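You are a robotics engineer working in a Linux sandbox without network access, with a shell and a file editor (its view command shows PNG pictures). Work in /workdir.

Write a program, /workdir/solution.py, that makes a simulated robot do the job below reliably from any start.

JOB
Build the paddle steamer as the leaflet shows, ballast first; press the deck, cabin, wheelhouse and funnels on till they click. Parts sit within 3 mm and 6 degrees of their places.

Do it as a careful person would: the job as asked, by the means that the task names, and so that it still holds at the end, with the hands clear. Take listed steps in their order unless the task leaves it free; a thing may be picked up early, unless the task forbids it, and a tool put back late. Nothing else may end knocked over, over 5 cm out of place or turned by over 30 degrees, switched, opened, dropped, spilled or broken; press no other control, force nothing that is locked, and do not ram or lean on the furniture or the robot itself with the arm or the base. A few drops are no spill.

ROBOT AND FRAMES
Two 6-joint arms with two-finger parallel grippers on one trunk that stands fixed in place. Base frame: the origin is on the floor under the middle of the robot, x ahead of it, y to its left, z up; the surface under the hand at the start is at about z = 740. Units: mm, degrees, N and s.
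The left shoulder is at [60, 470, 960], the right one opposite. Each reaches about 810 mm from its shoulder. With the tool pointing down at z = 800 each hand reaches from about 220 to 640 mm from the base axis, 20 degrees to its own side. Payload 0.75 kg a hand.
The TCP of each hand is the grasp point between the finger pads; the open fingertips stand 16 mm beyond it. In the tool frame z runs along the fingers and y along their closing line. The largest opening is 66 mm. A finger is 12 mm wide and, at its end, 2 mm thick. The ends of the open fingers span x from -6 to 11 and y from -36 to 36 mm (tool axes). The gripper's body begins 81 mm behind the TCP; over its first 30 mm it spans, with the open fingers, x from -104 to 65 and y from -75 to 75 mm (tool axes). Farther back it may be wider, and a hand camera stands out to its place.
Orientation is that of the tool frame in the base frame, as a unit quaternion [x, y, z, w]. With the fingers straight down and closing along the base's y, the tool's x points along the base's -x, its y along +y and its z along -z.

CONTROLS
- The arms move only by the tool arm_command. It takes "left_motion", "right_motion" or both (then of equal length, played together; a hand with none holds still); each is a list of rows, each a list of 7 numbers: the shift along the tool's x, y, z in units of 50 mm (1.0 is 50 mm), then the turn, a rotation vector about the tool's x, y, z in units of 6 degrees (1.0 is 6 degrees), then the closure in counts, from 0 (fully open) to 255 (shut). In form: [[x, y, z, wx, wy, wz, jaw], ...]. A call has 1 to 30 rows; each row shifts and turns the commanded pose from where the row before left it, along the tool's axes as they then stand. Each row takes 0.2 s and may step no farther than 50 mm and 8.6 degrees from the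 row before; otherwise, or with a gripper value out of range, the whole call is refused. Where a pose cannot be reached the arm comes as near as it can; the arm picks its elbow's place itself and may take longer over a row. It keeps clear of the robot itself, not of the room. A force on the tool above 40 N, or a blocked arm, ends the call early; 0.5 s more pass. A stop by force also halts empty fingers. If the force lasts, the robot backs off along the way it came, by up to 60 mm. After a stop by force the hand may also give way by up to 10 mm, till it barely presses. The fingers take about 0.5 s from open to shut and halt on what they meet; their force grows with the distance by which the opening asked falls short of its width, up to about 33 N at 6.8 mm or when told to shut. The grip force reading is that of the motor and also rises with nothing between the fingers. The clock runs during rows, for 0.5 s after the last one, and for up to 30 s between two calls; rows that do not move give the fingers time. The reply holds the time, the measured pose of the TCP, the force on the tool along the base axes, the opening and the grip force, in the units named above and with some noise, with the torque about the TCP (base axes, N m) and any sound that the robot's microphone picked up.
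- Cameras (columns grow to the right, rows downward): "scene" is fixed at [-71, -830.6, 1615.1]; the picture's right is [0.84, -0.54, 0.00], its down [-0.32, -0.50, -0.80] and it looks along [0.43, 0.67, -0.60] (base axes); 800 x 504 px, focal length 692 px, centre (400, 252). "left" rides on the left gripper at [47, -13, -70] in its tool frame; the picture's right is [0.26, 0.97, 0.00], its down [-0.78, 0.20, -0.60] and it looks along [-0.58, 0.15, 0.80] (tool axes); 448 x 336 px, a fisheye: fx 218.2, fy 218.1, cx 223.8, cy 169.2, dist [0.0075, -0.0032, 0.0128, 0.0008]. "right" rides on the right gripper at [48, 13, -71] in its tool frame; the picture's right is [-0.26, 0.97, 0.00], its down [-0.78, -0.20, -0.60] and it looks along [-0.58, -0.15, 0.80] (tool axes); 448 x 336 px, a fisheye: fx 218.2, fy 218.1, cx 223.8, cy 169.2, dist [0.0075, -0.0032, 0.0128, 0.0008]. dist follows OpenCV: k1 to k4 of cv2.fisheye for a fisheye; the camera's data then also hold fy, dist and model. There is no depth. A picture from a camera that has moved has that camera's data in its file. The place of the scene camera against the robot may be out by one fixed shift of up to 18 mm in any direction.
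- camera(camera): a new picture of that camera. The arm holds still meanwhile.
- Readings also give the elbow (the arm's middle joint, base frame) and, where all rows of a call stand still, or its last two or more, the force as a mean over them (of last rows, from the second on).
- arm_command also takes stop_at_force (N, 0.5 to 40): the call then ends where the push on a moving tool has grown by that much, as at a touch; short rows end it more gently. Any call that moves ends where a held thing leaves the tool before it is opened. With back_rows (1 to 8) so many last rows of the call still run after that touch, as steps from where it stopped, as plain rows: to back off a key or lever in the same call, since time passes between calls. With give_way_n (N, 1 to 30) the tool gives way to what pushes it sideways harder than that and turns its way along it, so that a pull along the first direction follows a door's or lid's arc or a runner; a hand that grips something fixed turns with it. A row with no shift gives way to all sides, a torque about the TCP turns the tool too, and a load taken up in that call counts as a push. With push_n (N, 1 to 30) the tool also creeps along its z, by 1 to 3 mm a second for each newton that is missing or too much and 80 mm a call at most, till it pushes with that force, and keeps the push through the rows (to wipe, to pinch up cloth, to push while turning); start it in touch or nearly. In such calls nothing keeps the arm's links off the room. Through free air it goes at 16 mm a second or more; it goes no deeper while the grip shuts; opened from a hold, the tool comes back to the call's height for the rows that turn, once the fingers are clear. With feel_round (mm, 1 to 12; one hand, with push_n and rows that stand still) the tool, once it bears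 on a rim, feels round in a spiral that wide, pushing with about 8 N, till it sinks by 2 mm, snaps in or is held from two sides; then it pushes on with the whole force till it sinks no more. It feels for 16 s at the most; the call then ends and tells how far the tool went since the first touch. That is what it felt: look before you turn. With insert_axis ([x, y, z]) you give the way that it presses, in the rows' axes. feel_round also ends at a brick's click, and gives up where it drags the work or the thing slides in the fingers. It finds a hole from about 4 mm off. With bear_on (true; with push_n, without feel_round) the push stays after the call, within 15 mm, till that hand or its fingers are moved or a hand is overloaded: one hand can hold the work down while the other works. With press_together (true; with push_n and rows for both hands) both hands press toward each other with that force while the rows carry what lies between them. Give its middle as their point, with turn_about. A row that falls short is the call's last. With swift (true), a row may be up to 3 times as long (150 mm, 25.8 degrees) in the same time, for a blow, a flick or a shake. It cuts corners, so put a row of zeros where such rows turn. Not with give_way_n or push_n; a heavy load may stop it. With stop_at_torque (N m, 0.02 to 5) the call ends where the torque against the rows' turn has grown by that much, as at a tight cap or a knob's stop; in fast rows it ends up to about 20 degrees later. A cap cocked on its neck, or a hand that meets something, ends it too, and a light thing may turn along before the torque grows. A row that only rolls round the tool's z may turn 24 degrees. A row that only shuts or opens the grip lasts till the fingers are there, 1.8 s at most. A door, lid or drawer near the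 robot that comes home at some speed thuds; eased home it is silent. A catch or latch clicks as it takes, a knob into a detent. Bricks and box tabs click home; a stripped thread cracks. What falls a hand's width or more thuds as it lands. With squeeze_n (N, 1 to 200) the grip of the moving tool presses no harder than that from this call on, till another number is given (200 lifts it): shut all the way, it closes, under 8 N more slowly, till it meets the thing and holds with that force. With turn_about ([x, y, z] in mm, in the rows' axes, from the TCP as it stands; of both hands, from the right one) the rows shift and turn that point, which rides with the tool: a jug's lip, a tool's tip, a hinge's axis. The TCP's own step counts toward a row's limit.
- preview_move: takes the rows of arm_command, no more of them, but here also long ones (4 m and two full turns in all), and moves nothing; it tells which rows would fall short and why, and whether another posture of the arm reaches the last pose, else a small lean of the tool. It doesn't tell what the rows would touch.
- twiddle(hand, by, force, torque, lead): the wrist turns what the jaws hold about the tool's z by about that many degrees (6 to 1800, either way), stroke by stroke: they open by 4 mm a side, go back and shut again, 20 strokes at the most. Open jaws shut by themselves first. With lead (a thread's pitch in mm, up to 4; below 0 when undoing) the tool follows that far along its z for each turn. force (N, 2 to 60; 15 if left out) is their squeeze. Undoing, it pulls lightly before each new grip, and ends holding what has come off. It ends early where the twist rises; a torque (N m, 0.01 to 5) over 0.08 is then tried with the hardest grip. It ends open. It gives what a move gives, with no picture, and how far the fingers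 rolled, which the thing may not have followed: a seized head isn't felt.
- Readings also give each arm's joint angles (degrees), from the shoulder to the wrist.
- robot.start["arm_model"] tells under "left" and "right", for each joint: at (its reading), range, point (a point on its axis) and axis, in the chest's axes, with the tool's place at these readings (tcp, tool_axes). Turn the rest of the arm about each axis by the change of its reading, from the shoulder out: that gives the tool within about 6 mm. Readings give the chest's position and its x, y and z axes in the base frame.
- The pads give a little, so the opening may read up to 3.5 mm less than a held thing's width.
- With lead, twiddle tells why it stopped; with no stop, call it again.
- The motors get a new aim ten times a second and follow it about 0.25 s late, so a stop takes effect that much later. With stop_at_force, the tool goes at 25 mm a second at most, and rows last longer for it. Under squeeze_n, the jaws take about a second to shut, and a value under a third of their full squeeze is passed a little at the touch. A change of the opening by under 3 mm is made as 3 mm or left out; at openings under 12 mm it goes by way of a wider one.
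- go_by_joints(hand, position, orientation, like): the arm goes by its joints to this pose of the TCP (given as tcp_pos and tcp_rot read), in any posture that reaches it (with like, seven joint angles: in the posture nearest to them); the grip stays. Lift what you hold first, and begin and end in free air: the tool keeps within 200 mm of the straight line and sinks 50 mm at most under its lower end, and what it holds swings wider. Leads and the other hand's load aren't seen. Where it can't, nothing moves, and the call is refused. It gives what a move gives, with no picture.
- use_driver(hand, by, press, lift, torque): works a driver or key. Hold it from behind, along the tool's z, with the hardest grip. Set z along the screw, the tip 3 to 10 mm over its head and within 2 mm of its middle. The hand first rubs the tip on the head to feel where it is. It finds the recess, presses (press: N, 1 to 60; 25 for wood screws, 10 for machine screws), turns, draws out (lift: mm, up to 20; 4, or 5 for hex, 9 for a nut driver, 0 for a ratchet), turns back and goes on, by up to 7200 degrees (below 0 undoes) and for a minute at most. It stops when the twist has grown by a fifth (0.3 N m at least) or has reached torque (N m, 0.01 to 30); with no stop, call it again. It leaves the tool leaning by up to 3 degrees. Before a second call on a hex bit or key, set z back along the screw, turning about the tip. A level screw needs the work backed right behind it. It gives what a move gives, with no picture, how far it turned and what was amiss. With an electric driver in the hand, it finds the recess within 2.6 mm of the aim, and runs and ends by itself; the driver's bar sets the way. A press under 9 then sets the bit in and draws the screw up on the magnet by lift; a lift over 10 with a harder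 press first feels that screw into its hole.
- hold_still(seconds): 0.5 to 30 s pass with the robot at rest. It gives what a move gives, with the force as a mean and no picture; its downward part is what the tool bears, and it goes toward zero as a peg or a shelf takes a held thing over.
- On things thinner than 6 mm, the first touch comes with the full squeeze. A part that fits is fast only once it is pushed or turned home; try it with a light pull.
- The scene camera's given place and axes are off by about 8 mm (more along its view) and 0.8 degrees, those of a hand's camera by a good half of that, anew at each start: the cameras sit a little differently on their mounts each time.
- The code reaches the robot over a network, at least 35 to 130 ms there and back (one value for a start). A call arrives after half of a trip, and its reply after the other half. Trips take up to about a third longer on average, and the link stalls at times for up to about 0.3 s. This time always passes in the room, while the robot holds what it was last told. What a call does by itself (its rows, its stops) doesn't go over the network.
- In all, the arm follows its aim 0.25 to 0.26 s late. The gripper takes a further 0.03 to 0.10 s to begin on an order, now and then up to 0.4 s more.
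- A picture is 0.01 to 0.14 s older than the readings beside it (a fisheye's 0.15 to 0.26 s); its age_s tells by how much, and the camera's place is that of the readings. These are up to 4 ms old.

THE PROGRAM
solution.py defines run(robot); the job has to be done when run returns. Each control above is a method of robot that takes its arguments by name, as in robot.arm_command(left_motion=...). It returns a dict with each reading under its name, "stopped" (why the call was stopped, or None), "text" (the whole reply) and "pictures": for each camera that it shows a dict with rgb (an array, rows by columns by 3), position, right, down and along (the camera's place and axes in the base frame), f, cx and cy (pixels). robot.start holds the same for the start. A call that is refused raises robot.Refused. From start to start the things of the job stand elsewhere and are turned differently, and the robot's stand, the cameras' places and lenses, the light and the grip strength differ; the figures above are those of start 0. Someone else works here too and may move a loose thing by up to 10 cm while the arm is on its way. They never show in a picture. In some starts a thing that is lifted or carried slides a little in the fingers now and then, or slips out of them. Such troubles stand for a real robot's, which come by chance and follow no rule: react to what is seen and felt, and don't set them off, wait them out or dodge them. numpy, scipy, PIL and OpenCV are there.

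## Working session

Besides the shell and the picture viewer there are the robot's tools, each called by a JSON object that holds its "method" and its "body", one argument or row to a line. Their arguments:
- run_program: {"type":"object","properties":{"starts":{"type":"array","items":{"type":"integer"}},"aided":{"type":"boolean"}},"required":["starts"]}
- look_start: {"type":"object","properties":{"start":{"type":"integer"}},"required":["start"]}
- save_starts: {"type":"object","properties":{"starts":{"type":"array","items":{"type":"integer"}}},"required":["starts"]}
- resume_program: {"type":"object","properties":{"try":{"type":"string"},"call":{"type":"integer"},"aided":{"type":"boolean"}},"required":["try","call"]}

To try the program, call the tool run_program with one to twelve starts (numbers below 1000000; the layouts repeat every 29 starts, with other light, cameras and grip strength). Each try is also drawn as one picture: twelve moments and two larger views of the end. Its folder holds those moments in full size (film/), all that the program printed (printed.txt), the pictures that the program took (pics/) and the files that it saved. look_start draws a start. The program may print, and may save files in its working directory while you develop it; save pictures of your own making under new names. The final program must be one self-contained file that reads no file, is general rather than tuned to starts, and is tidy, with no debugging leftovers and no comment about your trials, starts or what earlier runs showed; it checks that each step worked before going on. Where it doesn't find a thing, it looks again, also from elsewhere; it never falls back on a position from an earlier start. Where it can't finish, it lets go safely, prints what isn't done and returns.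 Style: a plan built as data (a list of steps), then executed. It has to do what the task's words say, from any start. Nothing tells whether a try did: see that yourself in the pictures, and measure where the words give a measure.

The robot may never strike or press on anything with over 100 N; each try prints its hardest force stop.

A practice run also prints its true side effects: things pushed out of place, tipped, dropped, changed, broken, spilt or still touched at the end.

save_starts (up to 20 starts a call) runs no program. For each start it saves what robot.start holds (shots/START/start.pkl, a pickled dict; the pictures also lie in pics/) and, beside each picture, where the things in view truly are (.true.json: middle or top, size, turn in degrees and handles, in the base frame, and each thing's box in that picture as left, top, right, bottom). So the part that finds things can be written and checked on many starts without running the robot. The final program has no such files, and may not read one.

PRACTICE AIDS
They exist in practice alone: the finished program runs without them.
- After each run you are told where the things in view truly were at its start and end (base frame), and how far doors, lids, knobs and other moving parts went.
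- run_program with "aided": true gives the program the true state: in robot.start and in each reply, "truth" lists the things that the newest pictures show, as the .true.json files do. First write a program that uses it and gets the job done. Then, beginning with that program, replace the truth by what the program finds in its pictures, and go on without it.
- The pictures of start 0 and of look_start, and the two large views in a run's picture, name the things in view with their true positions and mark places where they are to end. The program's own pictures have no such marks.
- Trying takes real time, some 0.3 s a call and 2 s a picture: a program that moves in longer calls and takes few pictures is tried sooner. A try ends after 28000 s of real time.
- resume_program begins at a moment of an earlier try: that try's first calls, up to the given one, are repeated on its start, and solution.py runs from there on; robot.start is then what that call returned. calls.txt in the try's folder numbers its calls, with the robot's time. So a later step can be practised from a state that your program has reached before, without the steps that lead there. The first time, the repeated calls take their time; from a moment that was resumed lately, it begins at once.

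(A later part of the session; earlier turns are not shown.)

```bash
cd /workdir; cat src/g_arm.py src/h_room.py src/j_scan.py
```

```text
# ---------------------------------------------------------------- the arms

UPPER_ARM, FOREARM, HAND = np.array([60.0, 0, 300]), 299.7, 199.6
JOINT_AXES = (Z, Y, Y, X, Y, X)
JOINT_RANGES = np.array([[-168, 168], [-95, 64], [30, 168], [-120, 120], [13, 119], [-169, 169]])
LINK_WEIGHTS = np.array([0, 7.75, 3.14, 4.02, 1.13, 5.4])      # N
SAG = np.array([0, 0.175, 0.16, 0.55, 0.25, 0])                # degrees that each joint gives per N m
FRICTION = np.array([0.28, 0.69, 0.43, 0.11, 0.07, 0.27])      # degrees by which each joint trails its command
WIDEST = 66.0
DOWN = np.diag([-1.0, 1, -1])


class Mishap(Exception):
    """Something did not go as planned; the step is tried afresh."""


class Arm:
    """One arm with its gripper and camera. Its poses and joint angles are the true ones, as far as they are known."""

    def __init__(self, robot, name):
        self.robot, self.name = robot, name
        self.side = 1 if name == "left" else -1
        self.shoulder = np.array([60.0, 470 * self.side, 960])
        self.offsets = np.zeros(6)          # true joint angles less the ones read
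        self.jaw, self.sounds, self.parked = 0, "", False
        self.load = self.grip = self.pinch = None   # the thing in the fingers, its pose in the tool's axes, and how it is held
        self.note(robot.start)
        self.mount = inverse(self.tool) @ camera_pose(robot.start["pictures"][name])
        self.gains = np.ones(3)             # the camera's white balance
        self.command = None                 # unknown until the arm is given an absolute pose

    # Kinematics; these take one posture or a stack of them.

    def chain(self, joints):
        """The tool's pose, and the axis and place of each joint."""
        angles = np.asarray(joints, float) - [0, 0, 90, 0, 0, 0]
        rotation, place, axes, places = np.eye(3), self.shoulder, [], []
        for number, (axis, link) in enumerate(zip(JOINT_AXES, (0 * X, UPPER_ARM, FOREARM * X, 0 * X, 0 * X, HAND * X))):
            rotation = rotation @ turns(axis, angles[..., number])
            axes.append(rotation @ axis)
            places.append(place + 0 * axes[-1])
            place = place + rotation @ link
        return pose(place, rotation @ turn(Y * 90)), np.stack(axes, -2), np.stack(places, -2)

    def pose_at(self, joints):
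        return self.chain(joints)[0]

    def slopes(self, joints, point):
        """How a point of the tool shifts and the tool turns for a degree of each joint."""
        tool, axes, places = self.chain(joints)
        return np.c_[np.radians(np.cross(axes, apply(tool, point) - places)), axes].T

    def joints_for(self, tool):
        """The joint angles for a tool pose; NaN where it is too far."""
        wrist = tool[..., :3, 3] - HAND * tool[..., :3, 2] - self.shoulder
        span, upper = np.linalg.norm(wrist, axis=-1), np.linalg.norm(UPPER_ARM)
        with np.errstate(invalid="ignore"):
            rise = np.arccos((upper ** 2 + span ** 2 - FOREARM ** 2) / (2 * upper * span))
            bend = np.arccos((span ** 2 - upper ** 2 - FOREARM ** 2) / (2 * upper * FOREARM))
        crank = np.arctan2(UPPER_ARM[0], UPPER_ARM[2])
        waist = np.degrees(np.arctan2(wrist[..., 1], wrist[..., 0]))
        shoulder, elbow = np.degrees(np.arccos(wrist[..., 2] / span) - rise - crank), np.degrees(bend + crank)
        rest = (turns(Z, waist) @ turns(Y, shoulder + elbow - 90)).swapaxes(-1, -2) @ tool[..., :3, :3] @ turn(Y * -90)
        hand = np.degrees([np.arctan2(rest[..., 1, 0], -rest[..., 2, 0]), np.arccos(rest[..., 0, 0].clip(-1, 1)),
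                           np.arctan2(rest[..., 0, 1], rest[..., 0, 2])])
        return np.stack([waist, shoulder, elbow, *hand], -1)

    def strain(self, tool):
        """How awkward a pose is: 0 for an easy one, infinite for one out of reach."""
        joints = self.joints_for(tool)
        room = np.minimum(joints - JOINT_RANGES[:, 0], JOINT_RANGES[:, 1] - joints)
        return np.where((room > 0).all(-1), (np.clip(1 - room / [10, 10, 28, 50, 20, 10], 0, 1) ** 2).sum(-1), np.inf)

    def command_for(self, joints, direction=0, push=0):
        """The pose to command for these angles, allowing for gravity, friction and a downward push."""
        tool, axes, places = self.chain(joints)
        centres = np.array([places[0], places[1] + 0.7 * (places[2] - places[1]), places[2] + 0.35 * (places[3] - places[2]),
                            places[2] + 0.85 * (places[3] - places[2]), apply(tool, [0, 0, -155]), apply(tool, [15, 0, -95])])
        levers = np.einsum("ja,jla->jl", axes, np.cross(np.vstack([centres, tool[:3, 3]]) - places[:, None], -Z)) / 1000
        load = np.triu(levers[:, :6]) @ LINK_WEIGHTS - 1.55 * push * levers[:, 6]
        friction = FRICTION * [1, abs(load[1]) / 7, 1, 1, 1, 1]
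        return self.pose_at(joints - self.offsets + direction * friction - SAG * load)

    # Readings

    def note(self, reply):
        """Takes in a reply. The angles are read coarsely, so the tool's read pose refines them."""
        self.angles, self.gap = list(reply[self.name + "_joint angles"]), reply[self.name + "_finger_gap"]
        self.sounds += reply["text"]
        coarse = np.delete(self.angles, 2) * [-self.side, 1, 1, -self.side, 1, -self.side]
        read = pose(reply[self.name + "_tcp_pos"], Rotation.from_quat(reply[self.name + "_tcp_rot"]).as_matrix())
        slopes, error = self.slopes(coarse, (0, 0, 0)), difference(read, self.pose_at(coarse))
        self.read = coarse + slopes.T @ np.linalg.solve(slopes @ slopes.T + 3 * np.eye(6), error)
        if self.load:
            self.load.frame = self.tool @ self.grip

    @property
    def joints(self):
        return self.read + self.offsets

    @property
    def tool(self):
        return self.pose_at(self.joints)

    def snap(self):
        view = View(self.robot.camera(camera=self.name)["pictures"][self.name], self.gains)
        view.arm, view.read, view.gap = self, self.read, self.gap
        return self.placed(view)

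    def placed(self, view):
        """Gives one of this arm's pictures the camera pose that the present calibration implies."""
        tool = self.pose_at(view.read + self.offsets)
        view.place(tool @ self.mount, fingers(view.gap, 0.4), tool)
        return view

    # Motion

    def send(self, rows):
        for first in range(0, len(rows), 30):
            motion = [[float(value) for value in row] for row in rows[first:first + 30]]
            reply = self.robot.arm_command(**{self.name + "_motion": motion})
            self.note(reply)
            if reply["stopped"]:
                self.command = None
                raise Mishap(f"the {self.name} arm was stopped: {reply['stopped']}")

    def anchor(self):
        """Rows are steps from the last command, of which long ways lose track: sets it to where the arm is."""
        command = self.command_for(self.joints)
        self.note(self.robot.go_by_joints(hand=self.name, position=command[:3, 3].tolist(), like=self.angles,
                                          orientation=Rotation.from_matrix(command[:3, :3]).as_quat().tolist()))
        self.command = command

    def rows_to(self, command):
        step, self.command = inverse(self.command) @ command, command
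        rotation = turn_vector(step)
        count = int(max(np.linalg.norm(step[:3, 3]) / 49, np.linalg.norm(rotation) / 8.5)) + 1
        return [[*step[:3, 3] @ turn(rotation * k / count) / (50 * count), *rotation / (6 * count), self.jaw]
                for k in range(count)]

    def follow(self, path):
        """Goes through a list of postures, and then eases off so that the joints do not creep on."""
        if self.command is None:
            self.anchor()
        rows, turning, direction, self.parked = [], self.joints, np.zeros(6), False
        for joints in [*path, path[-1]]:
            moved = abs(joints - turning) > 0.025
            direction, turning = np.where(moved, np.sign(joints - turning), direction), np.where(moved, joints, turning)
            rows += self.rows_to(self.command_for(joints, direction))
        self.send(rows + self.rows_to(self.command_for(path[-1])))

    def line(self, start, end, pace):
        """The postures along a straight way between two poses, slowing down at its end."""
        change = difference(end, start)
        count = int(max(np.linalg.norm(change[:3]) / pace, np.linalg.norm(change[3:]) / 6)) + 1
        shares = [*np.arange(1, count) / count, 1 - 0.3 / count, 1]
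        path = self.joints_for(np.array([nudged(start, change * share) for share in shares]))
        if np.isnan(path).any() or abs(np.diff(path, axis=0)).max() > 90:
            raise Mishap(f"the {self.name} arm cannot go straight there")
        return list(path)

    def slide(self, tool, pace=12):
        self.follow(self.line(self.tool, tool, pace))

    def press(self):
        """Pushes straight down, ever harder, till something is heard to snap home."""
        joints = self.joints
        try:
            for push in range(10, 46, 5):
                if "snap" not in self.sounds:
                    self.send(self.rows_to(self.command_for(joints, 0, push)) + [[0] * 6 + [self.jaw]])
                    trace("press", "", push=push, F=np.array(_R.last[self.name + "_force"]), went=difference(self.tool, self.pose_at(joints)))  # DEV
        except Mishap:
            pass        # the robot's own force limit has ended the push
        self.follow([self.joints])
        return "snap" in self.sounds

    def settle(self, tool, point=(0, 0, 0), tolerance=0.45, tries=3):
        """Takes out what is left of the error at a point of the tool, above all sideways.

        Small steps are left to the wrist, whose joints stick least.
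        """
        slack, missed = np.array([tolerance, tolerance, 2, 1, 1, 1]), np.zeros(6)
        for _ in range(tries):
            joints, now = self.joints, self.tool
            error = np.r_[apply(tool, point) - apply(now, point), difference(tool, now)[3:]] / slack
            if abs(error).max() < 1:
                break
            slopes, reluctance = self.slopes(joints, point) / slack[:, None], np.array([30, 15, 15, 0.1, 0.1, 0.1])
            for _ in range(2):
                step = np.linalg.solve(slopes.T @ slopes + np.diag(reluctance), slopes.T @ error)
                reluctance = np.where(abs(step) < FRICTION * [0.3, 0.2, 0.3, 0, 0, 0.5], 1e9, 0.1)
            extra = np.where(missed * step > 0, 0.6 * missed, 0)
            self.follow([joints + (step + extra) / 2, joints + step + extra])
            missed = np.clip(joints + step + extra - self.joints, -0.3, 0.3)

    def set_opening(self, opening, at_once=True):
        self.jaw = int(round(255 * np.clip(1 - opening / WIDEST, 0, 1)))
        if at_once:
            self.send([[0] * 6 + [self.jaw]] * 2)
# ---------------------------------------------------------------- what is where

TABLE = 740.0
TABLE_FROM, TABLE_TO = np.array([170, -680]), np.array([870, 680])
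WOBBLE = doubt(0.8, 0.25)       # of a calibrated camera's pose
BODY = np.array([[-104, 65], [-75, 75], [-230, -81]])
CAMERA_BOX = np.array([[20, 72], [-40, 40], [-81, -62]])


@dataclass(eq=False)
class Thing:
    kind: Kind
    frame: np.ndarray
    covariance: np.ndarray = field(default_factory=lambda: doubt(2, 2))
    sure: bool = False          # it was seen from close by, and nothing has gone wrong since
    score: float = 2            # how well the pictures bear it out

    @property
    def solid(self):
        return self.kind.shape, self.frame

    @property
    def middle(self):
        return self.kind.middle(self.frame)

    @property
    def skin(self):
        return apply(self.frame, self.kind.skin)

    @property
    def level(self):
        return self.frame[2, 3] + self.kind.platform[1]

    @property
    def outward(self):
        """The level directions out over each side of its platform."""
        outline = self.kind.platform[0]
        return np.cross(unit(np.c_[np.roll(outline, -1, 0) - outline, np.zeros(len(outline))]), Z) @ self.frame[:3, :3].T

    def beyond(self, points):
        """How far the points lie beyond each side of its platform."""
        outline, outward = self.kind.platform[0], self.outward[:, :2]
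        corners = apply(self.frame, np.c_[outline, np.zeros(len(outline))])[:, :2]
        return points[..., :2] @ outward.T - (corners * outward).sum(1)

    def overlaps(self, other):
        near = np.linalg.norm(self.middle - other.middle) < self.kind.shape.radius + other.kind.shape.radius
        return near and (cKDTree(self.skin).query(other.skin)[0] < 4).mean() > 0.35


def gripper_corners(tools, openings):
    """For each tool pose, the four corners of the fingertips and then those of the gripper's body."""
    corners = np.array([*itertools.product((-1.5, 8.4), (-1.7, 1.7), (16,)), *itertools.product(*BODY), *itertools.product(*CAMERA_BOX)])
    spread = Y * np.sign(corners) * (np.arange(len(corners)) < 4)[:, None]
    return apply(tools, corners + spread * np.reshape(openings, (-1, 1, 1)) / 2)


def clearance(tools, openings, points, enough=30):
    """For each tool pose, how near the gripper comes to the points, on its way in along its fingers too."""
    result = np.full(len(tools), float(enough))
    for number, (tool, half) in enumerate(zip(tools, np.broadcast_to(openings, len(tools)) / 2)):
        x, y, z = tool[:3, :3].T @ (points - tool[:3, 3]).T
        near = (z < 16 + enough) & (abs(y) < 75 + enough) & (abs(x + 16) < 88 + enough) & (z > BODY[2, 0] - enough)
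        if near.any():
            x, y, z = x[near], abs(y[near]), z[near]
            back, front, outer = (np.interp(z, FINGER[:, 0], FINGER[:, column]) for column in (1, 2, 4))
            gaps = [np.max([back - x, x - front, half - y, y - half - outer, z - 16], 0)]
            gaps += [np.max([box[0, 0] - x, x - box[0, 1], y - box[1, 1], z - box[2, 1]], 0) for box in (BODY, CAMERA_BOX)]
            result[number] = min(enough, np.min(gaps))
    return result


class Room:
    def __init__(self):
        self.boards, self.leaflet = [], []
        self.loose = []         # parts that lie about
        self.boat = []          # the hull, and the parts fitted so far
        self.held = []

    @property
    def things(self):
        return [*self.leaflet, *self.loose, *self.boat, *self.held]

    def lying(self, kind):
        """The loose parts of a kind, the surest first."""
        return sorted((thing for thing in self.loose if thing.kind is kind), key=lambda thing: -thing.score)

    def wanted(self, kind):
        return kind.count - sum(thing.kind is kind for thing in self.boat + self.held)

    def add(self, thing):
        """Takes a new find in among the loose parts, unless surer ones rule it out."""
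        rivals = [other for other in self.things if other.overlaps(thing)]
        if thing.score > thing.kind.least - 0.3 and all(other in self.loose and other.score < thing.score for other in rivals):
            self.loose = [other for other in self.loose if other not in rivals] + [thing]
            extra = self.lying(thing.kind)[self.wanted(thing.kind):]
            self.loose = [other for other in self.loose if other not in extra]

    def obstacles(self, but=None):
        return np.vstack([np.zeros((1, 3))] + [thing.skin for thing in self.leaflet + self.loose + self.boat if thing is not but])

    @property
    def platforms(self):
        return [thing for thing in self.boards + self.boat if thing.kind.platform]

    def ground(self, points, margin=0):
        """The height of the table, or of a board or the boat, under the points."""
        height = np.full(np.shape(points)[:-1], TABLE)
        for thing in self.platforms:
            height = np.where(thing.beyond(points).max(-1) < margin, np.maximum(height, thing.level), height)
        return height

    def headroom(self, points):
        return (points[..., 2] - self.ground(points, 2)).min(-1)
# ---------------------------------------------------------------- keeping track of the loose parts

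SEARCH_ORDER = ("hull", "deck", "cabin", "wheelhouse", "wheel", "lifebuoy", "funnel", "barrel", "mast", "pennant",
                "funnel top", "ballast")
STAND = 7           # a lifebuoy lies that much higher on its stand
GOOD = 1.2          # a score that leaves no doubt


def cover(view, kind, frame, others):
    """How well the colours bear out a part at a pose (-1 to 1), and the share of it that the picture can show."""
    corners = view.project(apply(frame, kind.shape.corners))
    step = max(0.8, np.ptp(corners, axis=0).max() / 45)
    grid = np.stack(np.meshgrid(*(np.arange(a - 4 * step, b + 5 * step, step) for a, b in zip(corners.min(0), corners.max(0)))), -1)
    pixels = grid.reshape(-1, 2)
    rays = view.rays(pixels)
    depth, paints, normals = cast(view.eye, rays, [(kind.shape, frame)])
    other_depth, other_paints, _ = cast(view.eye, rays, others)
    clear, inside = view.shows(pixels) & (sample(view.open, pixels) > 0.5), np.isfinite(depth)
    shown = inside & clear & (depth < other_depth)
    ring = cv2.dilate(inside.reshape(grid.shape[:2]).astype(np.uint8), np.ones((9, 9))).ravel() & ~inside & clear
    ring = (ring > 0) & (other_paints != kind.paint)
    telling = shown & ((kind.paint != "steel") | (normals[:, 2] > 0.7))
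    own = view.likeness(pixels[telling], paints[telling]) @ (other_paints[telling] != kind.paint) / (telling.sum() + 1)
    spill = 0.25 if kind.paint == "tan" else sample(view.like(kind.paint), pixels[ring]).sum() / (ring.sum() + 1)
    return own - spill, shown.sum() / (inside.sum() + 1)


def about_middle(kind, frame, covariance):
    """The covariance of a part's pose, from that of a frame at its middle."""
    arm = lever(frame[:3, 3] - kind.middle(frame))
    return arm @ covariance @ arm.T


def weigh(room, views, kind, guess, covariance, schedule=MEDIUM, but=None):
    """Fits a part to the pictures, and scores it by its edges and its colours."""
    others = [thing.solid for thing in room.things if thing is not but and thing.score > thing.kind.least]
    found = fit(views, [(kind.shape, pose())], guess, about_middle(kind, guess, covariance), schedule, others,
                WOBBLE if len(views) > 1 else None, 160 * max(1, kind.shape.radius / 30))
    covers, shares = np.array([cover(view, kind, found.frame, others) for view in views]).T
    score = found.quality + covers @ shares / (shares.sum() + 1e-6) - 0.3 * max(0, 1.3 - shares.sum())
    thing = Thing(kind, found.frame, found.covariance, score=score)
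    thing.q = found.quality  # DEV
    return thing


def best_views(views, point, radius):
    """The pictures, three at the most, that show the surroundings of a point best."""
    around = point + 0.6 * radius * np.array([X, Y, -X, -Y, 0 * X])
    worth = [(view.shows(view.project(around)) * sample(view.open, view.project(around))).mean()
             / np.linalg.norm(point - view.eye) for view in views]
    return [views[number] for number in np.argsort(worth)[::-1][:3] if worth[number] > 1 / 650]


def patches(room, view, kind):
    """The patches of a kind's paint, of about its size, that nothing known explains: promise, middle pixel and radius."""
    mask, gap, speck = (view.like(kind.paint) * view.open > 0.5).astype(np.uint8), 5, 2
    if kind.paint == "tan":         # the table has the same colour, but lacks the sharp shading
        mask, gap, speck = cv2.erode(mask, np.ones((5, 5))) * (view.crispness() > 0.4), 25, 11
    for thing in room.things:
        if thing.score > thing.kind.least and (thing.kind.paint != "tan" or kind.paint in ("tan", "brown")):
            drawn = silhouette(thing.kind, thing.frame, lambda points: view.project(points).clip(-999, 999), mask.shape)
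            mask *= cv2.dilate(drawn, np.ones((7, 7))) == 0
    mask = cv2.morphologyEx(cv2.morphologyEx(mask, cv2.MORPH_CLOSE, np.ones((gap, gap))), cv2.MORPH_OPEN, np.ones((speck, speck)))
    found = []
    for outline in cv2.findContours(mask, cv2.RETR_EXTERNAL, cv2.CHAIN_APPROX_NONE)[0]:
        middle, radius = cv2.minEnclosingCircle(outline)
        spot = view.on_level(middle, TABLE + 20)
        scale = np.linalg.norm(spot - view.eye) / view.focal[0]
        share = cv2.contourArea(cv2.convexHull(outline)) * scale ** 2 / kind.bulk
        if (0.2 < share < 4 and scale < 1.6 and angle_between(view.eye - spot, Z) < 55
                and (spot[:2] > TABLE_FROM).all() and (spot[:2] < TABLE_TO).all()):
            crisp = np.percentile(sample(view.crispness(), outline[:, 0]), 30)
            found.append((crisp * min(share, 0.8, 1.2 / share) / scale, np.array(middle), radius * scale))
    return found


def footings(room, view, kind, pixel, rest):
    """The heights, and leans over a board's edge, at which a part seen at that pixel may lie."""
    height = kind.middle(kind.resting(turn(rest), 0 * Z))[2]
    found = [(TABLE, None)] * bool(room.ground(view.on_level(pixel, TABLE + height), -15) == TABLE)
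    for thing in room.platforms:
        spot = view.on_level(pixel, thing.level + height)
        beyond = thing.beyond(spot)
        if beyond.max() < 10 and room.ground(spot, -8) < thing.level + 3:
            found.append((thing.level, None))
        if thing in room.boards and -10 < beyond.max() < kind.shape.radius + 8:
            found.append((TABLE, turn(np.cross(Z, thing.outward[beyond.argmax()]) * np.degrees(BOARD / 1.3 / kind.shape.radius))))
        if thing in room.boards and beyond.max() < 0 and kind.name == "lifebuoy":
            found.append((thing.level + STAND, None))
    return found


def explain(room, views, view, kind, pixel, span):
    """The likeliest way for a part of that kind to lie where one of the pictures has that pixel."""
    views = list({view: 0, **dict.fromkeys(best_views(views, view.on_level(pixel, TABLE + 20), kind.shape.radius))})[:3]
    found = []
    for rest in kind.rests:
        for ground, lean in footings(room, view, kind, pixel, rest):
            covariance = doubt([5, 5, 0.8], [0.7, 0.7, 15]) if lean is None else doubt([5, 5, 3], [8, 8, 15])
            for guess in guesses(view, kind, pixel, span, ground, rest, np.eye(3) if lean is None else lean):
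                found.append(weigh(room, views, kind, guess, covariance))
                found[-1].score -= 0.03 * (rest != kind.rests[0]) + 0.07 * (rest == INVERTED) + 0.04 * (lean is not None)
    for thing in found: thing.views = views  # DEV
    return sorted(found, key=lambda thing: -thing.score)[:1]


def scan(room, views):
    """Looks through the pictures for the parts that are still to be fitted and not well known yet."""
    for kind in (KINDS[name] for name in SEARCH_ORDER):
        tried = []
        while sum(thing.score > GOOD for thing in room.lying(kind)) < room.wanted(kind) and len(tried) < 8:
            options = [(promise, view, pixel, radius) for view in views for promise, pixel, radius in patches(room, view, kind)
                       if not any(view is other and np.linalg.norm(pixel - place) < 6 for other, place in tried)]
            if not options:
                break
            _, view, pixel, radius = max(options, key=lambda option: option[0])
            tried.append((view, pixel))
            for thing in explain(room, views, view, kind, pixel, max(radius, kind.shape.radius) * 0.7):
                room.add(thing)


def review(room, views, target=None):
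    """Brings the loose parts up to date with new pictures; the target is worked out afresh."""
    for thing in [thing for thing in room.loose if thing is not target] + [target] * (target in room.loose):
        kind, others = thing.kind, [other.solid for other in room.things if other is not thing]
        near = [view for view in views if np.linalg.norm(thing.middle - view.eye) < 200 + kind.shape.radius
                and cover(view, kind, thing.frame, others)[1] > 0.7]
        if thing is target or (near and thing in room.loose):
            room.loose.remove(thing)
            near = near or views
            found = [weigh(room, near, kind, thing.frame, doubt([4, 4, 1], [1.5, 1.5, 5]))]
            if thing is target or found[0].score < kind.least:
                found[0].score -= 0.05
                found += explain(room, near, near[-1], kind, near[-1].project(thing.middle), 0.5 * kind.shape.radius + 5)
            room.add(max(found, key=lambda thing: thing.score))
    scan(room, views)
```

```bash
cd /workdir; cat src/k_ways.py src/l_survey.py src/m_grips.py src/n_plan.py
```

```text
# ---------------------------------------------------------------- ways through the room

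SIGHT = unit([-0.26, 0.08, 0.96])      # from a camera, in its tool's axes, to where the fingers hide least
LOOKING = np.array([turn(Z * yaw) @ DOWN @ turn(Y * pitch) @ turn(X * roll)
                    for yaw in range(0, 360, 20) for pitch in (-20, 0, 18, 36) for roll in (-24, 0, 24)])


def raised(arm, tool, height):
    """The pose brought up to a height (along the fingers, if they are empty), and drawn in as far as the arm needs."""
    way = Z if arm.load or tool[2, 2] > -0.5 else tool[:3, 2] / tool[2, 2]
    tool = shifted(tool, way * max(0, height - tool[2, 3]))
    inward = unit((arm.shoulder - tool[:3, 3]) * [1, 1, 0])
    tools = shifted(tool, inward * np.array([0, *range(6, 200, 6), *range(-6, -100, -6)])[:, None])
    easy = np.isfinite(arm.strain(tools))
    return tools[easy.argmax()] if easy.any() else None


def travel(room, arm, goal, floor=TABLE + 70, margin=18):
    """Goes up, across and down to a pose, no higher than the things on the way ask for."""
    start, points, best = arm.tool, room.obstacles(), (-np.inf, None)
    tree = cKDTree(points)
    loads = [apply(inverse(start), thing.skin[::3]) for thing in room.held]
    opening = arm.gap if room.held else max(arm.gap, WIDEST * (1 - arm.jaw / 255))
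    for lift in (0, 15, 30, 45, 60, 80, 105, 135, 170):
        corners = [raised(arm, tool, min(start[2, 3], goal[2, 3]) + lift) for tool in (start, goal)]
        if any(corner is None for corner in corners):
            break
        first, last = (arm.joints_for(corner) for corner in corners)
        count = int((abs(last - first) / [3.5, 4, 6, 7, 7, 7]).max()) + 2
        across = np.linspace(first, last, count)
        tools = arm.pose_at(np.linspace(first, last, 2 * count))
        spare = [clearance(tools, opening, points).min(), gripper_corners(tools, opening)[..., 2].min() - floor + margin]
        for load in loads:
            swept = apply(tools, load)
            spare += [tree.query(swept, distance_upper_bound=30)[0].min(), room.headroom(swept).min()]
        best = max(best, (min(spare), (corners, across)), key=lambda entry: entry[0])
        if best[0] >= margin:
            break
    if best[0] < 5:
        raise Mishap(f"no free way for the {arm.name} arm")
    (up, over), across = best[1]
    path = [*(arm.line(start, up, 25) if not np.allclose(start, up) else []), *across]
    path += arm.line(over, goal, 20) if not np.allclose(over, goal) else [across[-1]]
    arm.follow(path)
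    arm.command = None


def viewpoint(room, arm, target, distance, earlier=(), floor=TABLE + 70):
    """The best pose from which the arm's camera sees a point, unlike the earlier ones: its cost and the pose."""
    reaches = distance * np.array([1, 1.2, 1.45, 1.75])
    sights = arm.mount[:3, 3] + SIGHT * [1, arm.side, 1] * reaches[:, None]
    tools = pose(target - np.einsum("rij,dj->dri", LOOKING, sights), LOOKING)
    costs = arm.strain(tools) + 3 * (reaches[:, None] / distance - 1)
    tools, costs = tools[np.isfinite(costs)], costs[np.isfinite(costs)]
    eyes, corners = apply(tools, arm.mount[None, :3, 3])[:, 0], gripper_corners(tools, WIDEST)
    slant = angle_between(eyes - target, Z)
    costs += (angle_between(tools[:, :3, 2], -Z) / 40) ** 2 + ((slant - 20) / 18) ** 2
    costs += abs(arm.joints_for(tools) - arm.joints).max(1) / 130
    for tool in earlier:
        unlike = np.linalg.norm(turn_vector(tools[:, :3, :3] @ tool[:3, :3].T), axis=1)
        costs += 4 * np.exp(-(unlike / 60) ** 2 - (np.linalg.norm(tools[:, :3, 3] - tool[:3, 3], axis=1) / 200) ** 2)
    allowed = corners[..., 2].min(1) > floor
    if not room.leaflet:
        allowed &= corners[..., 0].max(1) < TABLE_TO[0] - 190
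    points = room.obstacles()
    for number in np.flatnonzero(allowed)[np.argsort(costs[allowed])]:
        if clearance(tools[number, None], WIDEST, points)[0] > 22:
            return costs[number], tools[number]
    return np.inf, None


def park(room, arm):
    if not arm.parked:
        travel(room, arm, pose([300, 450 * arm.side, TABLE + 210], turn(Z * 60 * -arm.side) @ DOWN))
        arm.parked = True
# ---------------------------------------------------------------- the first look round, and calibration

OFFSET_DOUBT = np.array([1.2, 0.6, 0.6, 3, 2.5, 3])
CELL = 4
TABLE_CELLS = np.stack(np.meshgrid(*(np.arange(a, b, CELL) for a, b in zip(TABLE_FROM, TABLE_TO)), TABLE + BOARD), -1)[:, :, 0]
WOOD = np.array([1.15, 1, 0.74])


def balance_white(arm, views):
    """Sets the camera's gains so that the table's wood has its usual colour."""
    wood = []
    for view in views:
        pixels = view.project(TABLE_CELLS[10:-10, 10:-50])
        colours = sample(view.rgb, pixels[view.shows(pixels) & (sample(view.open, pixels) == 1)])
        hue, saturation, value = cv2.cvtColor(colours[None] / 255, cv2.COLOR_RGB2HSV)[0].T
        wood.append(colours[(abs(hue - 40) < 18) & (saturation > 0.12) & (value > 0.3)])
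    wood = np.vstack(wood)
    arm.gains = arm.gains * WOOD / np.median(wood / wood[:, 1:2], 0)
    for view in views:
        view.develop(arm.gains)


def find_mount(arm, views):
    """Finds how the camera sits on the hand, from where the fingers show in its pictures."""
    for view in views:
        view.frame, view.fingers = arm.mount, []
    about_camera = lever(-arm.mount[:3, 3])
    found = fit(views, [(fingers(views[0].gap), pose())], pose(), about_camera @ doubt(4.5, 0.3) @ about_camera.T,
                ((30, 12), (20, 8), *FAR[2:]), limit=600)
    arm.mount = inverse(found.frame) @ arm.mount
    for view in views:
        arm.placed(view)


def paint_map(views, paint):
    """How much each cell of the table looks like the paint; near pictures count most."""
    total, weight = 0, 1e-3
    for view in views:
        pixels = view.project(TABLE_CELLS)
        clear = view.shows(pixels) * sample(view.open, pixels) * (300 / np.linalg.norm(TABLE_CELLS - view.eye, axis=-1)) ** 4
        total, weight = total + clear * sample(view.like(paint), pixels), weight + clear
    return total / weight


def hull_spot(views):
    red = cv2.blur(paint_map(views, "red"), (110 // CELL, 110 // CELL))
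    return TABLE_CELLS[np.unravel_index(red.argmax(), red.shape)] - BOARD * Z


def find_boards(views):
    teal = cv2.morphologyEx((paint_map(views, "teal") > 0.5).astype(np.uint8), cv2.MORPH_CLOSE, np.ones((3, 3)))
    boards = []
    for outline in cv2.findContours(teal, cv2.RETR_EXTERNAL, cv2.CHAIN_APPROX_SIMPLE)[0]:
        middle, (length, width), yaw = cv2.minAreaRect(outline)
        if min(length, width) * CELL > 180:
            guess = pose([*TABLE_FROM + np.array(middle) * CELL, TABLE], turn(Z * (yaw + 90 * (length > width))))
            found = fit(views, [(KINDS["board"].shape, pose())], guess, doubt([15, 15, 0.1], [0.1, 0.1, 5]), FAR[1:-1],
                        wobble=doubt(2, 0.7), limit=200)
            boards.append(Thing(KINDS["board"], found.frame))
    return boards


def find_leaflet(views):
    """Tries places for the leaflet, and takes the one with most white just within its outline and least just beyond."""
    kind = KINDS["leaflet"]
    foot = [(0, y, 10, 0, y, -20) for y in range(-200, 201, 40)]
    sides = [(0, 198 * side, z, 0, 225 * side, z) for side in (1, -1) for z in (10, 40, 70)]
    probes = apply(spin(Y * 27), np.reshape(foot + sides, (-1, 3)))
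    probes[:, 0] += np.minimum(probes[:, 2], 0)
    probes[:, 2] = np.maximum(probes[:, 2], 0)
    frames = np.array([pose([x, y, TABLE], turn(Z * yaw)) for x in range(560, 840, 10) for y in range(-300, 301, 20)
                       for yaw in range(-12, 13, 4)])
    points, total, weight = apply(frames, probes), 0, 0.1
    for view in views:
        pixels = view.project(points)
        clear = view.shows(pixels) * sample(view.open, pixels) * (300 / np.linalg.norm(points - view.eye, axis=-1)) ** 2
        total, weight = total + clear * sample(view.like("white"), pixels), weight + clear
    white = total / weight
    guess = frames[(white[:, ::2] * (1 - white[:, 1::2])).sum(1).argmax()]
    return Thing(kind, fit(views, [(kind.shape, pose())], guess, doubt([10, 15, 0.1], [0.1, 1, 3]), FAR[1:-1],
                           wobble=doubt(2, 0.7), limit=200).frame)


def sighting(view, landmark, starts, prior, schedule):
    """What one picture tells of a landmark: its pose against the camera, and a weight for the errors of that."""
    solids = [(landmark.kind.shape, pose())]
    found = max((fit([view], solids, start, prior, schedule, limit=300) for start in starts), key=lambda f: f.quality)
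    found = fit([view], solids, found.frame, doubt(15, 5), NEAR, limit=900)
    if found.quality < 0.38 or found.length < 450:
        return []
    arm = lever(found.frame[:3, 3] - view.eye)
    spread = np.linalg.inv(found.evidence + 1e-4 * np.eye(6)) + doubt(0.5, [0.7, 0.7, 0.2]) + arm @ doubt(0.4, 0.1) @ arm.T
    return [(view, landmark, inverse(view.frame) @ found.frame, np.linalg.cholesky(np.linalg.inv(spread)).T)]


def calibrate(arms, sightings):
    """Finds the joints' offsets and the landmarks' places on the table that make all the sightings agree."""
    views, seen, relatives, weights = zip(*sightings)
    landmarks, reads = list(dict.fromkeys(seen)), np.array([view.read for view in views])
    which, owners = [landmarks.index(landmark) for landmark in seen], [arms.index(view.arm) for view in views]

    def unpack(values):
        frames = [nudged(landmark.frame, np.array([x, y, 0, 0, 0, yaw]) * 30)
                  for landmark, (x, y, yaw) in zip(landmarks, values[12:].reshape(-1, 3))]
        return values[:12].reshape(2, 6) * OFFSET_DOUBT, np.array(frames)

    def misses(values):
        offsets, frames = unpack(values)
        cameras = np.array([arm.pose_at(reads + offset) @ arm.mount for arm, offset in zip(arms, offsets)])
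        errors = difference(cameras[owners, np.arange(len(views))] @ relatives, frames[which])
        return np.r_[np.einsum("nij,nj->ni", weights, errors).ravel(), values]

    values = np.zeros(12 + 3 * len(landmarks))
    for loss in ("soft_l1", "cauchy"):
        values = least_squares(misses, values, loss=loss, f_scale=2, max_nfev=30).x
    calibrate.info = (misses(values)[:6 * len(views)].reshape(-1, 6), unpack(values)[0])  # DEV
    offsets, frames = unpack(values)
    for arm, offset in zip(arms, offsets):
        arm.offsets = offset
    for landmark, frame in zip(landmarks, frames):
        landmark.frame = frame


def look(room, arm, point, distance, earlier=(), floor=TABLE + 70):
    """Takes a picture of a point, from a side unlike those of the earlier pictures."""
    tool = viewpoint(room, arm, point, distance, [view.fingers[0][1] for view in earlier if view.arm is arm], floor)[1]
    if tool is None:
        raise Mishap(f"the {arm.name} camera cannot look there")
    arm.set_opening(WIDEST, at_once=False)
    travel(room, arm, tool, floor - 5)
    return arm.snap()


def table_spots(arm):
    """Points on an arm's half of the table whose surroundings together cover it."""
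    return [np.array([x, y * arm.side, TABLE]) for x, y in ((330, 200), (310, 450), (520, 450), (700, 450), (720, 260), (560, 210))]


def survey(room, arms):
    """Looks over the whole table with each camera, calibrates the arms, and finds what stands there."""
    views, sightings, hull = [], [], Thing(KINDS["hull"], pose())
    park(room, arms[1])
    for arm in arms:
        for spot in table_spots(arm):
            views.append(look(room, arm, spot, 235, views, TABLE + 125))
        balance_white(arm, views[-6:])
        find_mount(arm, views[-6:])
        hull.frame = pose(hull_spot(views))
        for _ in range(4):
            views.append(look(room, arm, hull.middle, 170, views, TABLE + 95))
            starts = guesses(views[-1], hull.kind, views[-1].project(hull_spot(views[-1:])), 90, TABLE)
            for found in sighting(views[-1], hull, starts, doubt(15, 5), FAR):
                sightings.append(found)
                hull.frame = hull.kind.resting(turn(Z * heading((views[-1].frame @ found[2])[:, 0])),
                                               np.r_[hull.kind.middle(views[-1].frame @ found[2])[:2], TABLE])
        park(room, arm)
    if len(sightings) < 3:
        raise Mishap("the hull was not found")
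    calibrate(arms, sightings)
    room.boards = find_boards([view.arm.placed(view) for view in views])
    calibrate(arms, [found for view in views for landmark in [*room.boards, hull]
                     for found in sighting(view, landmark, [landmark.frame], doubt(4, 1.5), MEDIUM)])
    room.leaflet, room.loose = [find_leaflet([view.arm.placed(view) for view in views])], [hull]
    scan(room, views)
# ---------------------------------------------------------------- how to take hold of the parts

PAD = np.array([3.4, 0, 16])        # the middle of the fingertips, in the tool's axes
REGRIP = 2.5                        # what it costs to put a part down and take it again
UNSTEADY = {("mast", UPRIGHT), ("wheel", (30, 0, 0)), ("funnel top", ON_SIDE)}      # no part is put down like this


@dataclass
class Pinch:
    """A line along which the fingers can close on a part."""
    centre: tuple
    axis: np.ndarray
    width: float
    depth: float = 5        # how far the fingertips reach beyond the line
    cost: float = 0
    rough: bool = False     # good enough to move the part on the table, not to fit it


def wall_pinches():
    middle = inset(OUTLINE, 1.75)
    walls = [(a + (b - a) * share, unit(b - a)) for a, b in zip(middle, np.roll(middle, -1, 0))
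             for share in ((0.1, 0.25, 0.5, 0.75, 0.9) if np.linalg.norm(b - a) > 100 else (0.5,))]
    return [Pinch((*at, RIM - 9), np.cross(Z, [*along, 0]), 3.5, 6, np.linalg.norm(at + [15, 0]) / 30 - 1.4) for at, along in walls]


def all_round(centre, *details):
    return [Pinch(centre, turn(Z * yaw) @ X, *details) for yaw in range(0, 180, 15)]


PINCHES = {
    "hull": wall_pinches(),
    "ballast": [Pinch((0, 0, 15), Y, 19.8), Pinch((0, 0, 15), X, 29.8, cost=0.5), Pinch((7, 0, 11), Y, 19.8, cost=1)],
    "wheel": [Pinch((18, 0, 0), Z, 50.6), Pinch((0, 0, 23.6), X, 52, cost=3, rough=True)],
    "deck": [Pinch((-14, 0, 8), Y, 38.3), Pinch((6, 0, 8), Y, 38.3, cost=0.6), *all_round((78, 0, 9.5), 16.2, 4, 1, True),
             *all_round((-88, 24, 9.5), 8.6, 4, 2.5, True), *all_round((-88, -24, 9.5), 8.6, 4, 2.5, True)],
    "barrel": [Pinch((0, 0, 19), Y, 20.2)],
    "lifebuoy": [Pinch((0, 0, 4.9), Y, 30, depth=3)],
    "cabin": [Pinch((0, 0, 17), Y, 45.5), Pinch((28.3, 0, 36), X, 20.3, 3, 2, True), Pinch((10, 17, 14.6), Z, ROOF, 5, 2, True),
              Pinch((10, -17, 14.6), Z, ROOF, 5, 2, True), *all_round((-4, 0, 38), 12.7, 4, 1, True)],
    "funnel": [Pinch((0, 0, 26), Y, 20), Pinch((0, 0, 22), Y, 20, 2.5, 1), Pinch((0, 0, 23), Z, 46, 0, 3, True)],
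    "wheelhouse": [Pinch((0, 0, 17), Y, 37), Pinch((0, 0, 17), X, 29, cost=0.3), Pinch((0, 8, 15), Z, 30, cost=2, rough=True)],
    "mast": [Pinch((0, 0, 42), Y, 12), Pinch((0, 0, 60), Y, 12, cost=0.3)],
    "funnel top": [Pinch((0, 0, 8.5), Y, 22, depth=4.5)],
    "pennant": [Pinch((0, 0, 13), Y, 12), Pinch((0, 0, 10.9), Z, 21.8, 3, 1, True),
                *(Pinch((0, 0, 14), turn(Z * yaw) @ X, 12, -1, 2, True) for yaw in (-34, 34))],
}


class Grips:
    """All the tool poses, in a part's axes, with which its pinches can be made."""

    def __init__(self, kind):
        frames, pinches = [], []
        for pinch, sign, pitch in itertools.product(PINCHES[kind.name], (1, -1), np.arange(0, 360, 7.5)):
            y, z = sign * pinch.axis, -X if abs(pinch.axis[2]) > 0.5 else -Z
            rotation = np.c_[np.cross(y, z), y, z] @ turn(Y * pitch)
            frames.append(pose(pinch.centre + rotation @ (pinch.depth * Z - PAD), rotation))
            pinches.append(pinch)
        free = clearance(np.array(frames), np.array([pinch.width + 3 for pinch in pinches]), kind.skin) > 0
        self.frames, self.pinches = np.array(frames)[free], [pinch for pinch, ok in zip(pinches, free) if ok]
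        self.widths, self.costs, self.rough = np.array([(pinch.width, pinch.cost, pinch.rough) for pinch in self.pinches]).T


def effort(room, arm, frames, grips, openings, points, fussy=1, rough=False):
    """What it costs to have the tool in each grip on a part in each of the poses; infinite where it cannot be done.

    The points are those of the things in the way; a rough reckoning takes the gripper's body for a ball.
    """
    tilt, slope = (np.degrees(np.arccos(np.clip(-frames[:, 2, :3] @ grips[:, :3, axis].T, -1, 1))) for axis in (2, 1))
    slope, result = abs(slope - 90), np.full(tilt.shape, np.inf)
    row, column = np.nonzero((tilt < 54) & (slope < 26))
    tools = frames[row] @ grips[column]
    costs = arm.strain(tools) + arm.strain(shifted(tools, 15 * Z - 15 * tools[:, :3, 2]))
    costs += fussy * (tilt[row, column] / 50) ** 2 + (slope[row, column] / 22) ** 2
    row, column, tools, costs = (values[np.isfinite(costs)] for values in (row, column, tools, costs))
    corners = gripper_corners(tools, openings[column])
    tips, body = room.headroom(corners[:, :4]), room.headroom(corners[:, 4:])
    costs += np.where((tips > 0.4) & (body > 4), np.exp(-tips / 1.5) + 2 * np.exp(-body / 8), np.inf)
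    possible = np.isfinite(costs)
    if rough:
        spare = cKDTree(points[::5]).query(apply(tools[possible], [(-20, 0, -130)])[:, 0], distance_upper_bound=130)[0]
        costs[possible] += np.maximum(130 - spare, 0) / 8
    else:
        spare = clearance(tools[possible], openings[column[possible]], points)
        costs[possible] += np.where(spare > 0.8, 3 * np.exp(-spare / 3.5), np.inf)
    result[row, column] = costs
    return result


def stopovers(room, arm, thing):
    """Poses on the bare table, well within the arm's reach, in which a part can be put down."""
    kind, others = thing.kind, cKDTree(room.obstacles(thing)[:, :2])
    spots = np.array([[x, y * arm.side, TABLE] for x in range(240, 600, 20) for y in range(0, 481, 20)], float)
    worth = np.minimum(others.query(spots[:, :2])[0] - kind.shape.radius, 110)
    worth -= 0.35 * abs(np.linalg.norm((spots - arm.shoulder)[:, :2], axis=1) - 360)
    attitudes = np.array([kind.resting(turn(Z * yaw) @ turn(rest), 0 * Z) for rest in kind.rests
                          if rest != INVERTED and (kind.name, rest) not in UNSTEADY
                          for yaw in range(0, 360 if kind.folds or rest != UPRIGHT else 1, 15 if kind.folds else 30)])
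    corners = kind.shape.corners[ConvexHull(kind.shape.corners).vertices]
    outlines, taken, found = apply(attitudes, np.vstack([corners, kind.skin[::40]])), [], []
    for spot in spots[np.argsort(-worth)]:
        if len(taken) < 3 and all(np.linalg.norm(spot - other) > 70 for other in taken) and room.ground(spot, 20) == TABLE:
            points = outlines + spot
            free = (others.query(points[..., :2])[0] > 25) & (room.ground(points, 10) == TABLE)
            free = (free & (points[..., 0] > TABLE_FROM[0] + 50) & (abs(points[..., 1]) < TABLE_TO[1] - 190)).all(1)
            if free.mean() > 0.3:
                taken.append(spot)
                found += list(shifted(attitudes[free], spot))
    return found


class Route:
    """The cheapest way to bring a part to its goal, putting it down on the way to grip it anew where that helps."""

    def __init__(self, room, arms, thing, goal, fitting):
        self.room, self.arms, self.thing, self.fitting = room, arms, thing, fitting
        kind = thing.kind
        self.grips, self.twins = Grips(kind), kind.twins()
        self.goals = goal @ self.twins
        self.stops = {arm: stopovers(room, arm, thing) for arm in arms}
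        self.onward, self.from_stop = {}, {}
        for arm in arms:
            direct = self.at_goal(arm, self.grips.frames, self.grips.widths, self.grips.rough).min(0)
            at_stops = self.at_stops(arm, self.grips.frames, self.grips.widths).min(1)
            self.onward[arm] = direct + self.grips.costs
            for _ in range(3):
                self.from_stop[arm] = (at_stops + self.onward[arm]).min(1) + REGRIP
                by_stop = (at_stops + self.from_stop[arm][:, None]).min(0, initial=np.inf)
                self.onward[arm] = np.minimum(direct, by_stop) + self.grips.costs

    def near(self, frame):
        points = self.room.obstacles(self.thing)
        return points[np.linalg.norm(points - frame[:3, 3], axis=1) < 330]

    def at_goal(self, arm, grips, widths, rough):
        costs = effort(self.room, arm, self.goals, grips, widths + 7, self.near(self.goals[0]), 1 + 8 * self.fitting)
        return np.where(rough * self.fitting > 0, np.inf, costs)

    def at_stops(self, arm, grips, widths):
        frames = np.reshape([stop @ self.twins for stop in self.stops[arm]], (-1, 4, 4))
        costs = effort(self.room, arm, frames, grips, widths + 10, self.room.obstacles(self.thing), rough=True)
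        return costs.reshape(-1, len(self.twins), len(grips))

    def best_grip(self):
        """The arm to take the part with, the tool's pose for that, and the pinch."""
        frames, best = self.thing.frame @ self.twins, (np.inf,)
        for arm in self.arms:
            useful = np.flatnonzero(np.isfinite(self.onward[arm]))
            costs = effort(self.room, arm, frames, self.grips.frames[useful], self.grips.widths[useful] + 10,
                           self.near(self.thing.frame)) + self.onward[arm][useful]
            if costs.size and costs.min() < best[0]:
                twin, grip = np.unravel_index(costs.argmin(), costs.shape)
                best = (costs.min(), arm, frames[twin], self.grips.frames[useful[grip]], self.grips.pinches[useful[grip]])
        if len(best) == 1:
            raise Mishap(f"the {self.thing.kind.name} cannot be gripped where it lies")
        self.cost = best[0]  # DEV
        return best[1:]

    def best_destination(self, arm, pinch):
        """Where to bring the part as the arm holds it: a pose, and whether that is the goal."""
        grip, width = inverse(arm.grip)[None], np.array([pinch.width])
        direct = self.at_goal(arm, grip, width, pinch.rough)[:, 0]
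        by_stop = self.at_stops(arm, grip, width)[..., 0] + self.from_stop[arm][:, None]
        for number in np.argsort(by_stop, None)[:np.sum(by_stop < direct.min())]:
            frame = self.stops[arm][number // len(self.twins)] @ self.twins[number % len(self.twins)]
            if clearance(frame @ grip, width + 10, self.near(frame))[0] > 12:
                return frame, False
        if np.isinf(direct.min()):
            raise Mishap(f"the {self.thing.kind.name} cannot be brought anywhere as it is held")
        return self.goals[direct.argmin()], True
# ---------------------------------------------------------------- the plan


@dataclass
class Step:
    name: str
    kind: str
    on: str = None          # the earlier step whose part carries this one
    at: tuple = (0, 0, 0)   # its place, in that part's axes
    entry: float = 0        # how far above that place it first meets its socket or peg
    click: bool = False
    turned: tuple = UPRIGHT

    @property
    def place(self):
        return pose(self.at, turn(self.turned))


PLAN = [
    Step("hull", "hull"),
    Step("fore ballast", "ballast", "hull", (BALLAST_BAYS[1], 0, FLOOR), 6.5),
    Step("aft ballast", "ballast", "hull", (BALLAST_BAYS[0], 0, FLOOR), 6.5),
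    Step("paddle wheel", "wheel", "hull", AXLE, 17, turned=ON_SIDE),
    Step("deck", "deck", "hull", (0, 0, DECK), 7, click=True),
    Step("port barrel", "barrel", "deck", (44, 22, 0), 6.6),
    Step("starboard barrel", "barrel", "deck", (44, -22, 0), 6.6),
    Step("port lifebuoy", "lifebuoy", "deck", (-88, 24, 0), 16.2),
    Step("starboard lifebuoy", "lifebuoy", "deck", (-88, -24, 0), 16.2),
    Step("cabin", "cabin", "deck", (-24, 0, 0), 16, click=True),
    Step("aft funnel", "funnel", "cabin", (-31.2, 0, ROOF), 14.8, click=True),
    Step("fore funnel", "funnel", "cabin", (-4, 0, ROOF), 14.8, click=True),
    Step("wheelhouse", "wheelhouse", "cabin", (28.3, 0, ROOF), 9.3, click=True),
    Step("mast", "mast", "deck", (78, 0, 0), 16),
    Step("aft funnel top", "funnel top", "aft funnel", (0, 0, 35.6), 10.4),
    Step("fore funnel top", "funnel top", "fore funnel", (0, 0, 35.6), 10.4),
    Step("pennant", "pennant", "mast", (0, 0, 70.3), 25.7),
]


def berth(room, hull):
    """A place for the hull at which both hands reach it from above, clear of the other parts."""
    places = np.array([pose([x, y, TABLE], turn(Z * -90)) for x in range(260, 321, 10) for y in (-50, -40, -30)])
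    others = cKDTree(room.obstacles(hull)[:, :2])
    outlines = apply(places, hull.kind.skin[::5])
    free = others.query(outlines[..., :2])[0].min(1) * (room.ground(outlines, 6).max(1) == TABLE)
    return places[(np.minimum(free, 45) - 0.3 * np.linalg.norm(places[:, :2, 3] - [280, -40], axis=1)).argmax()]
```

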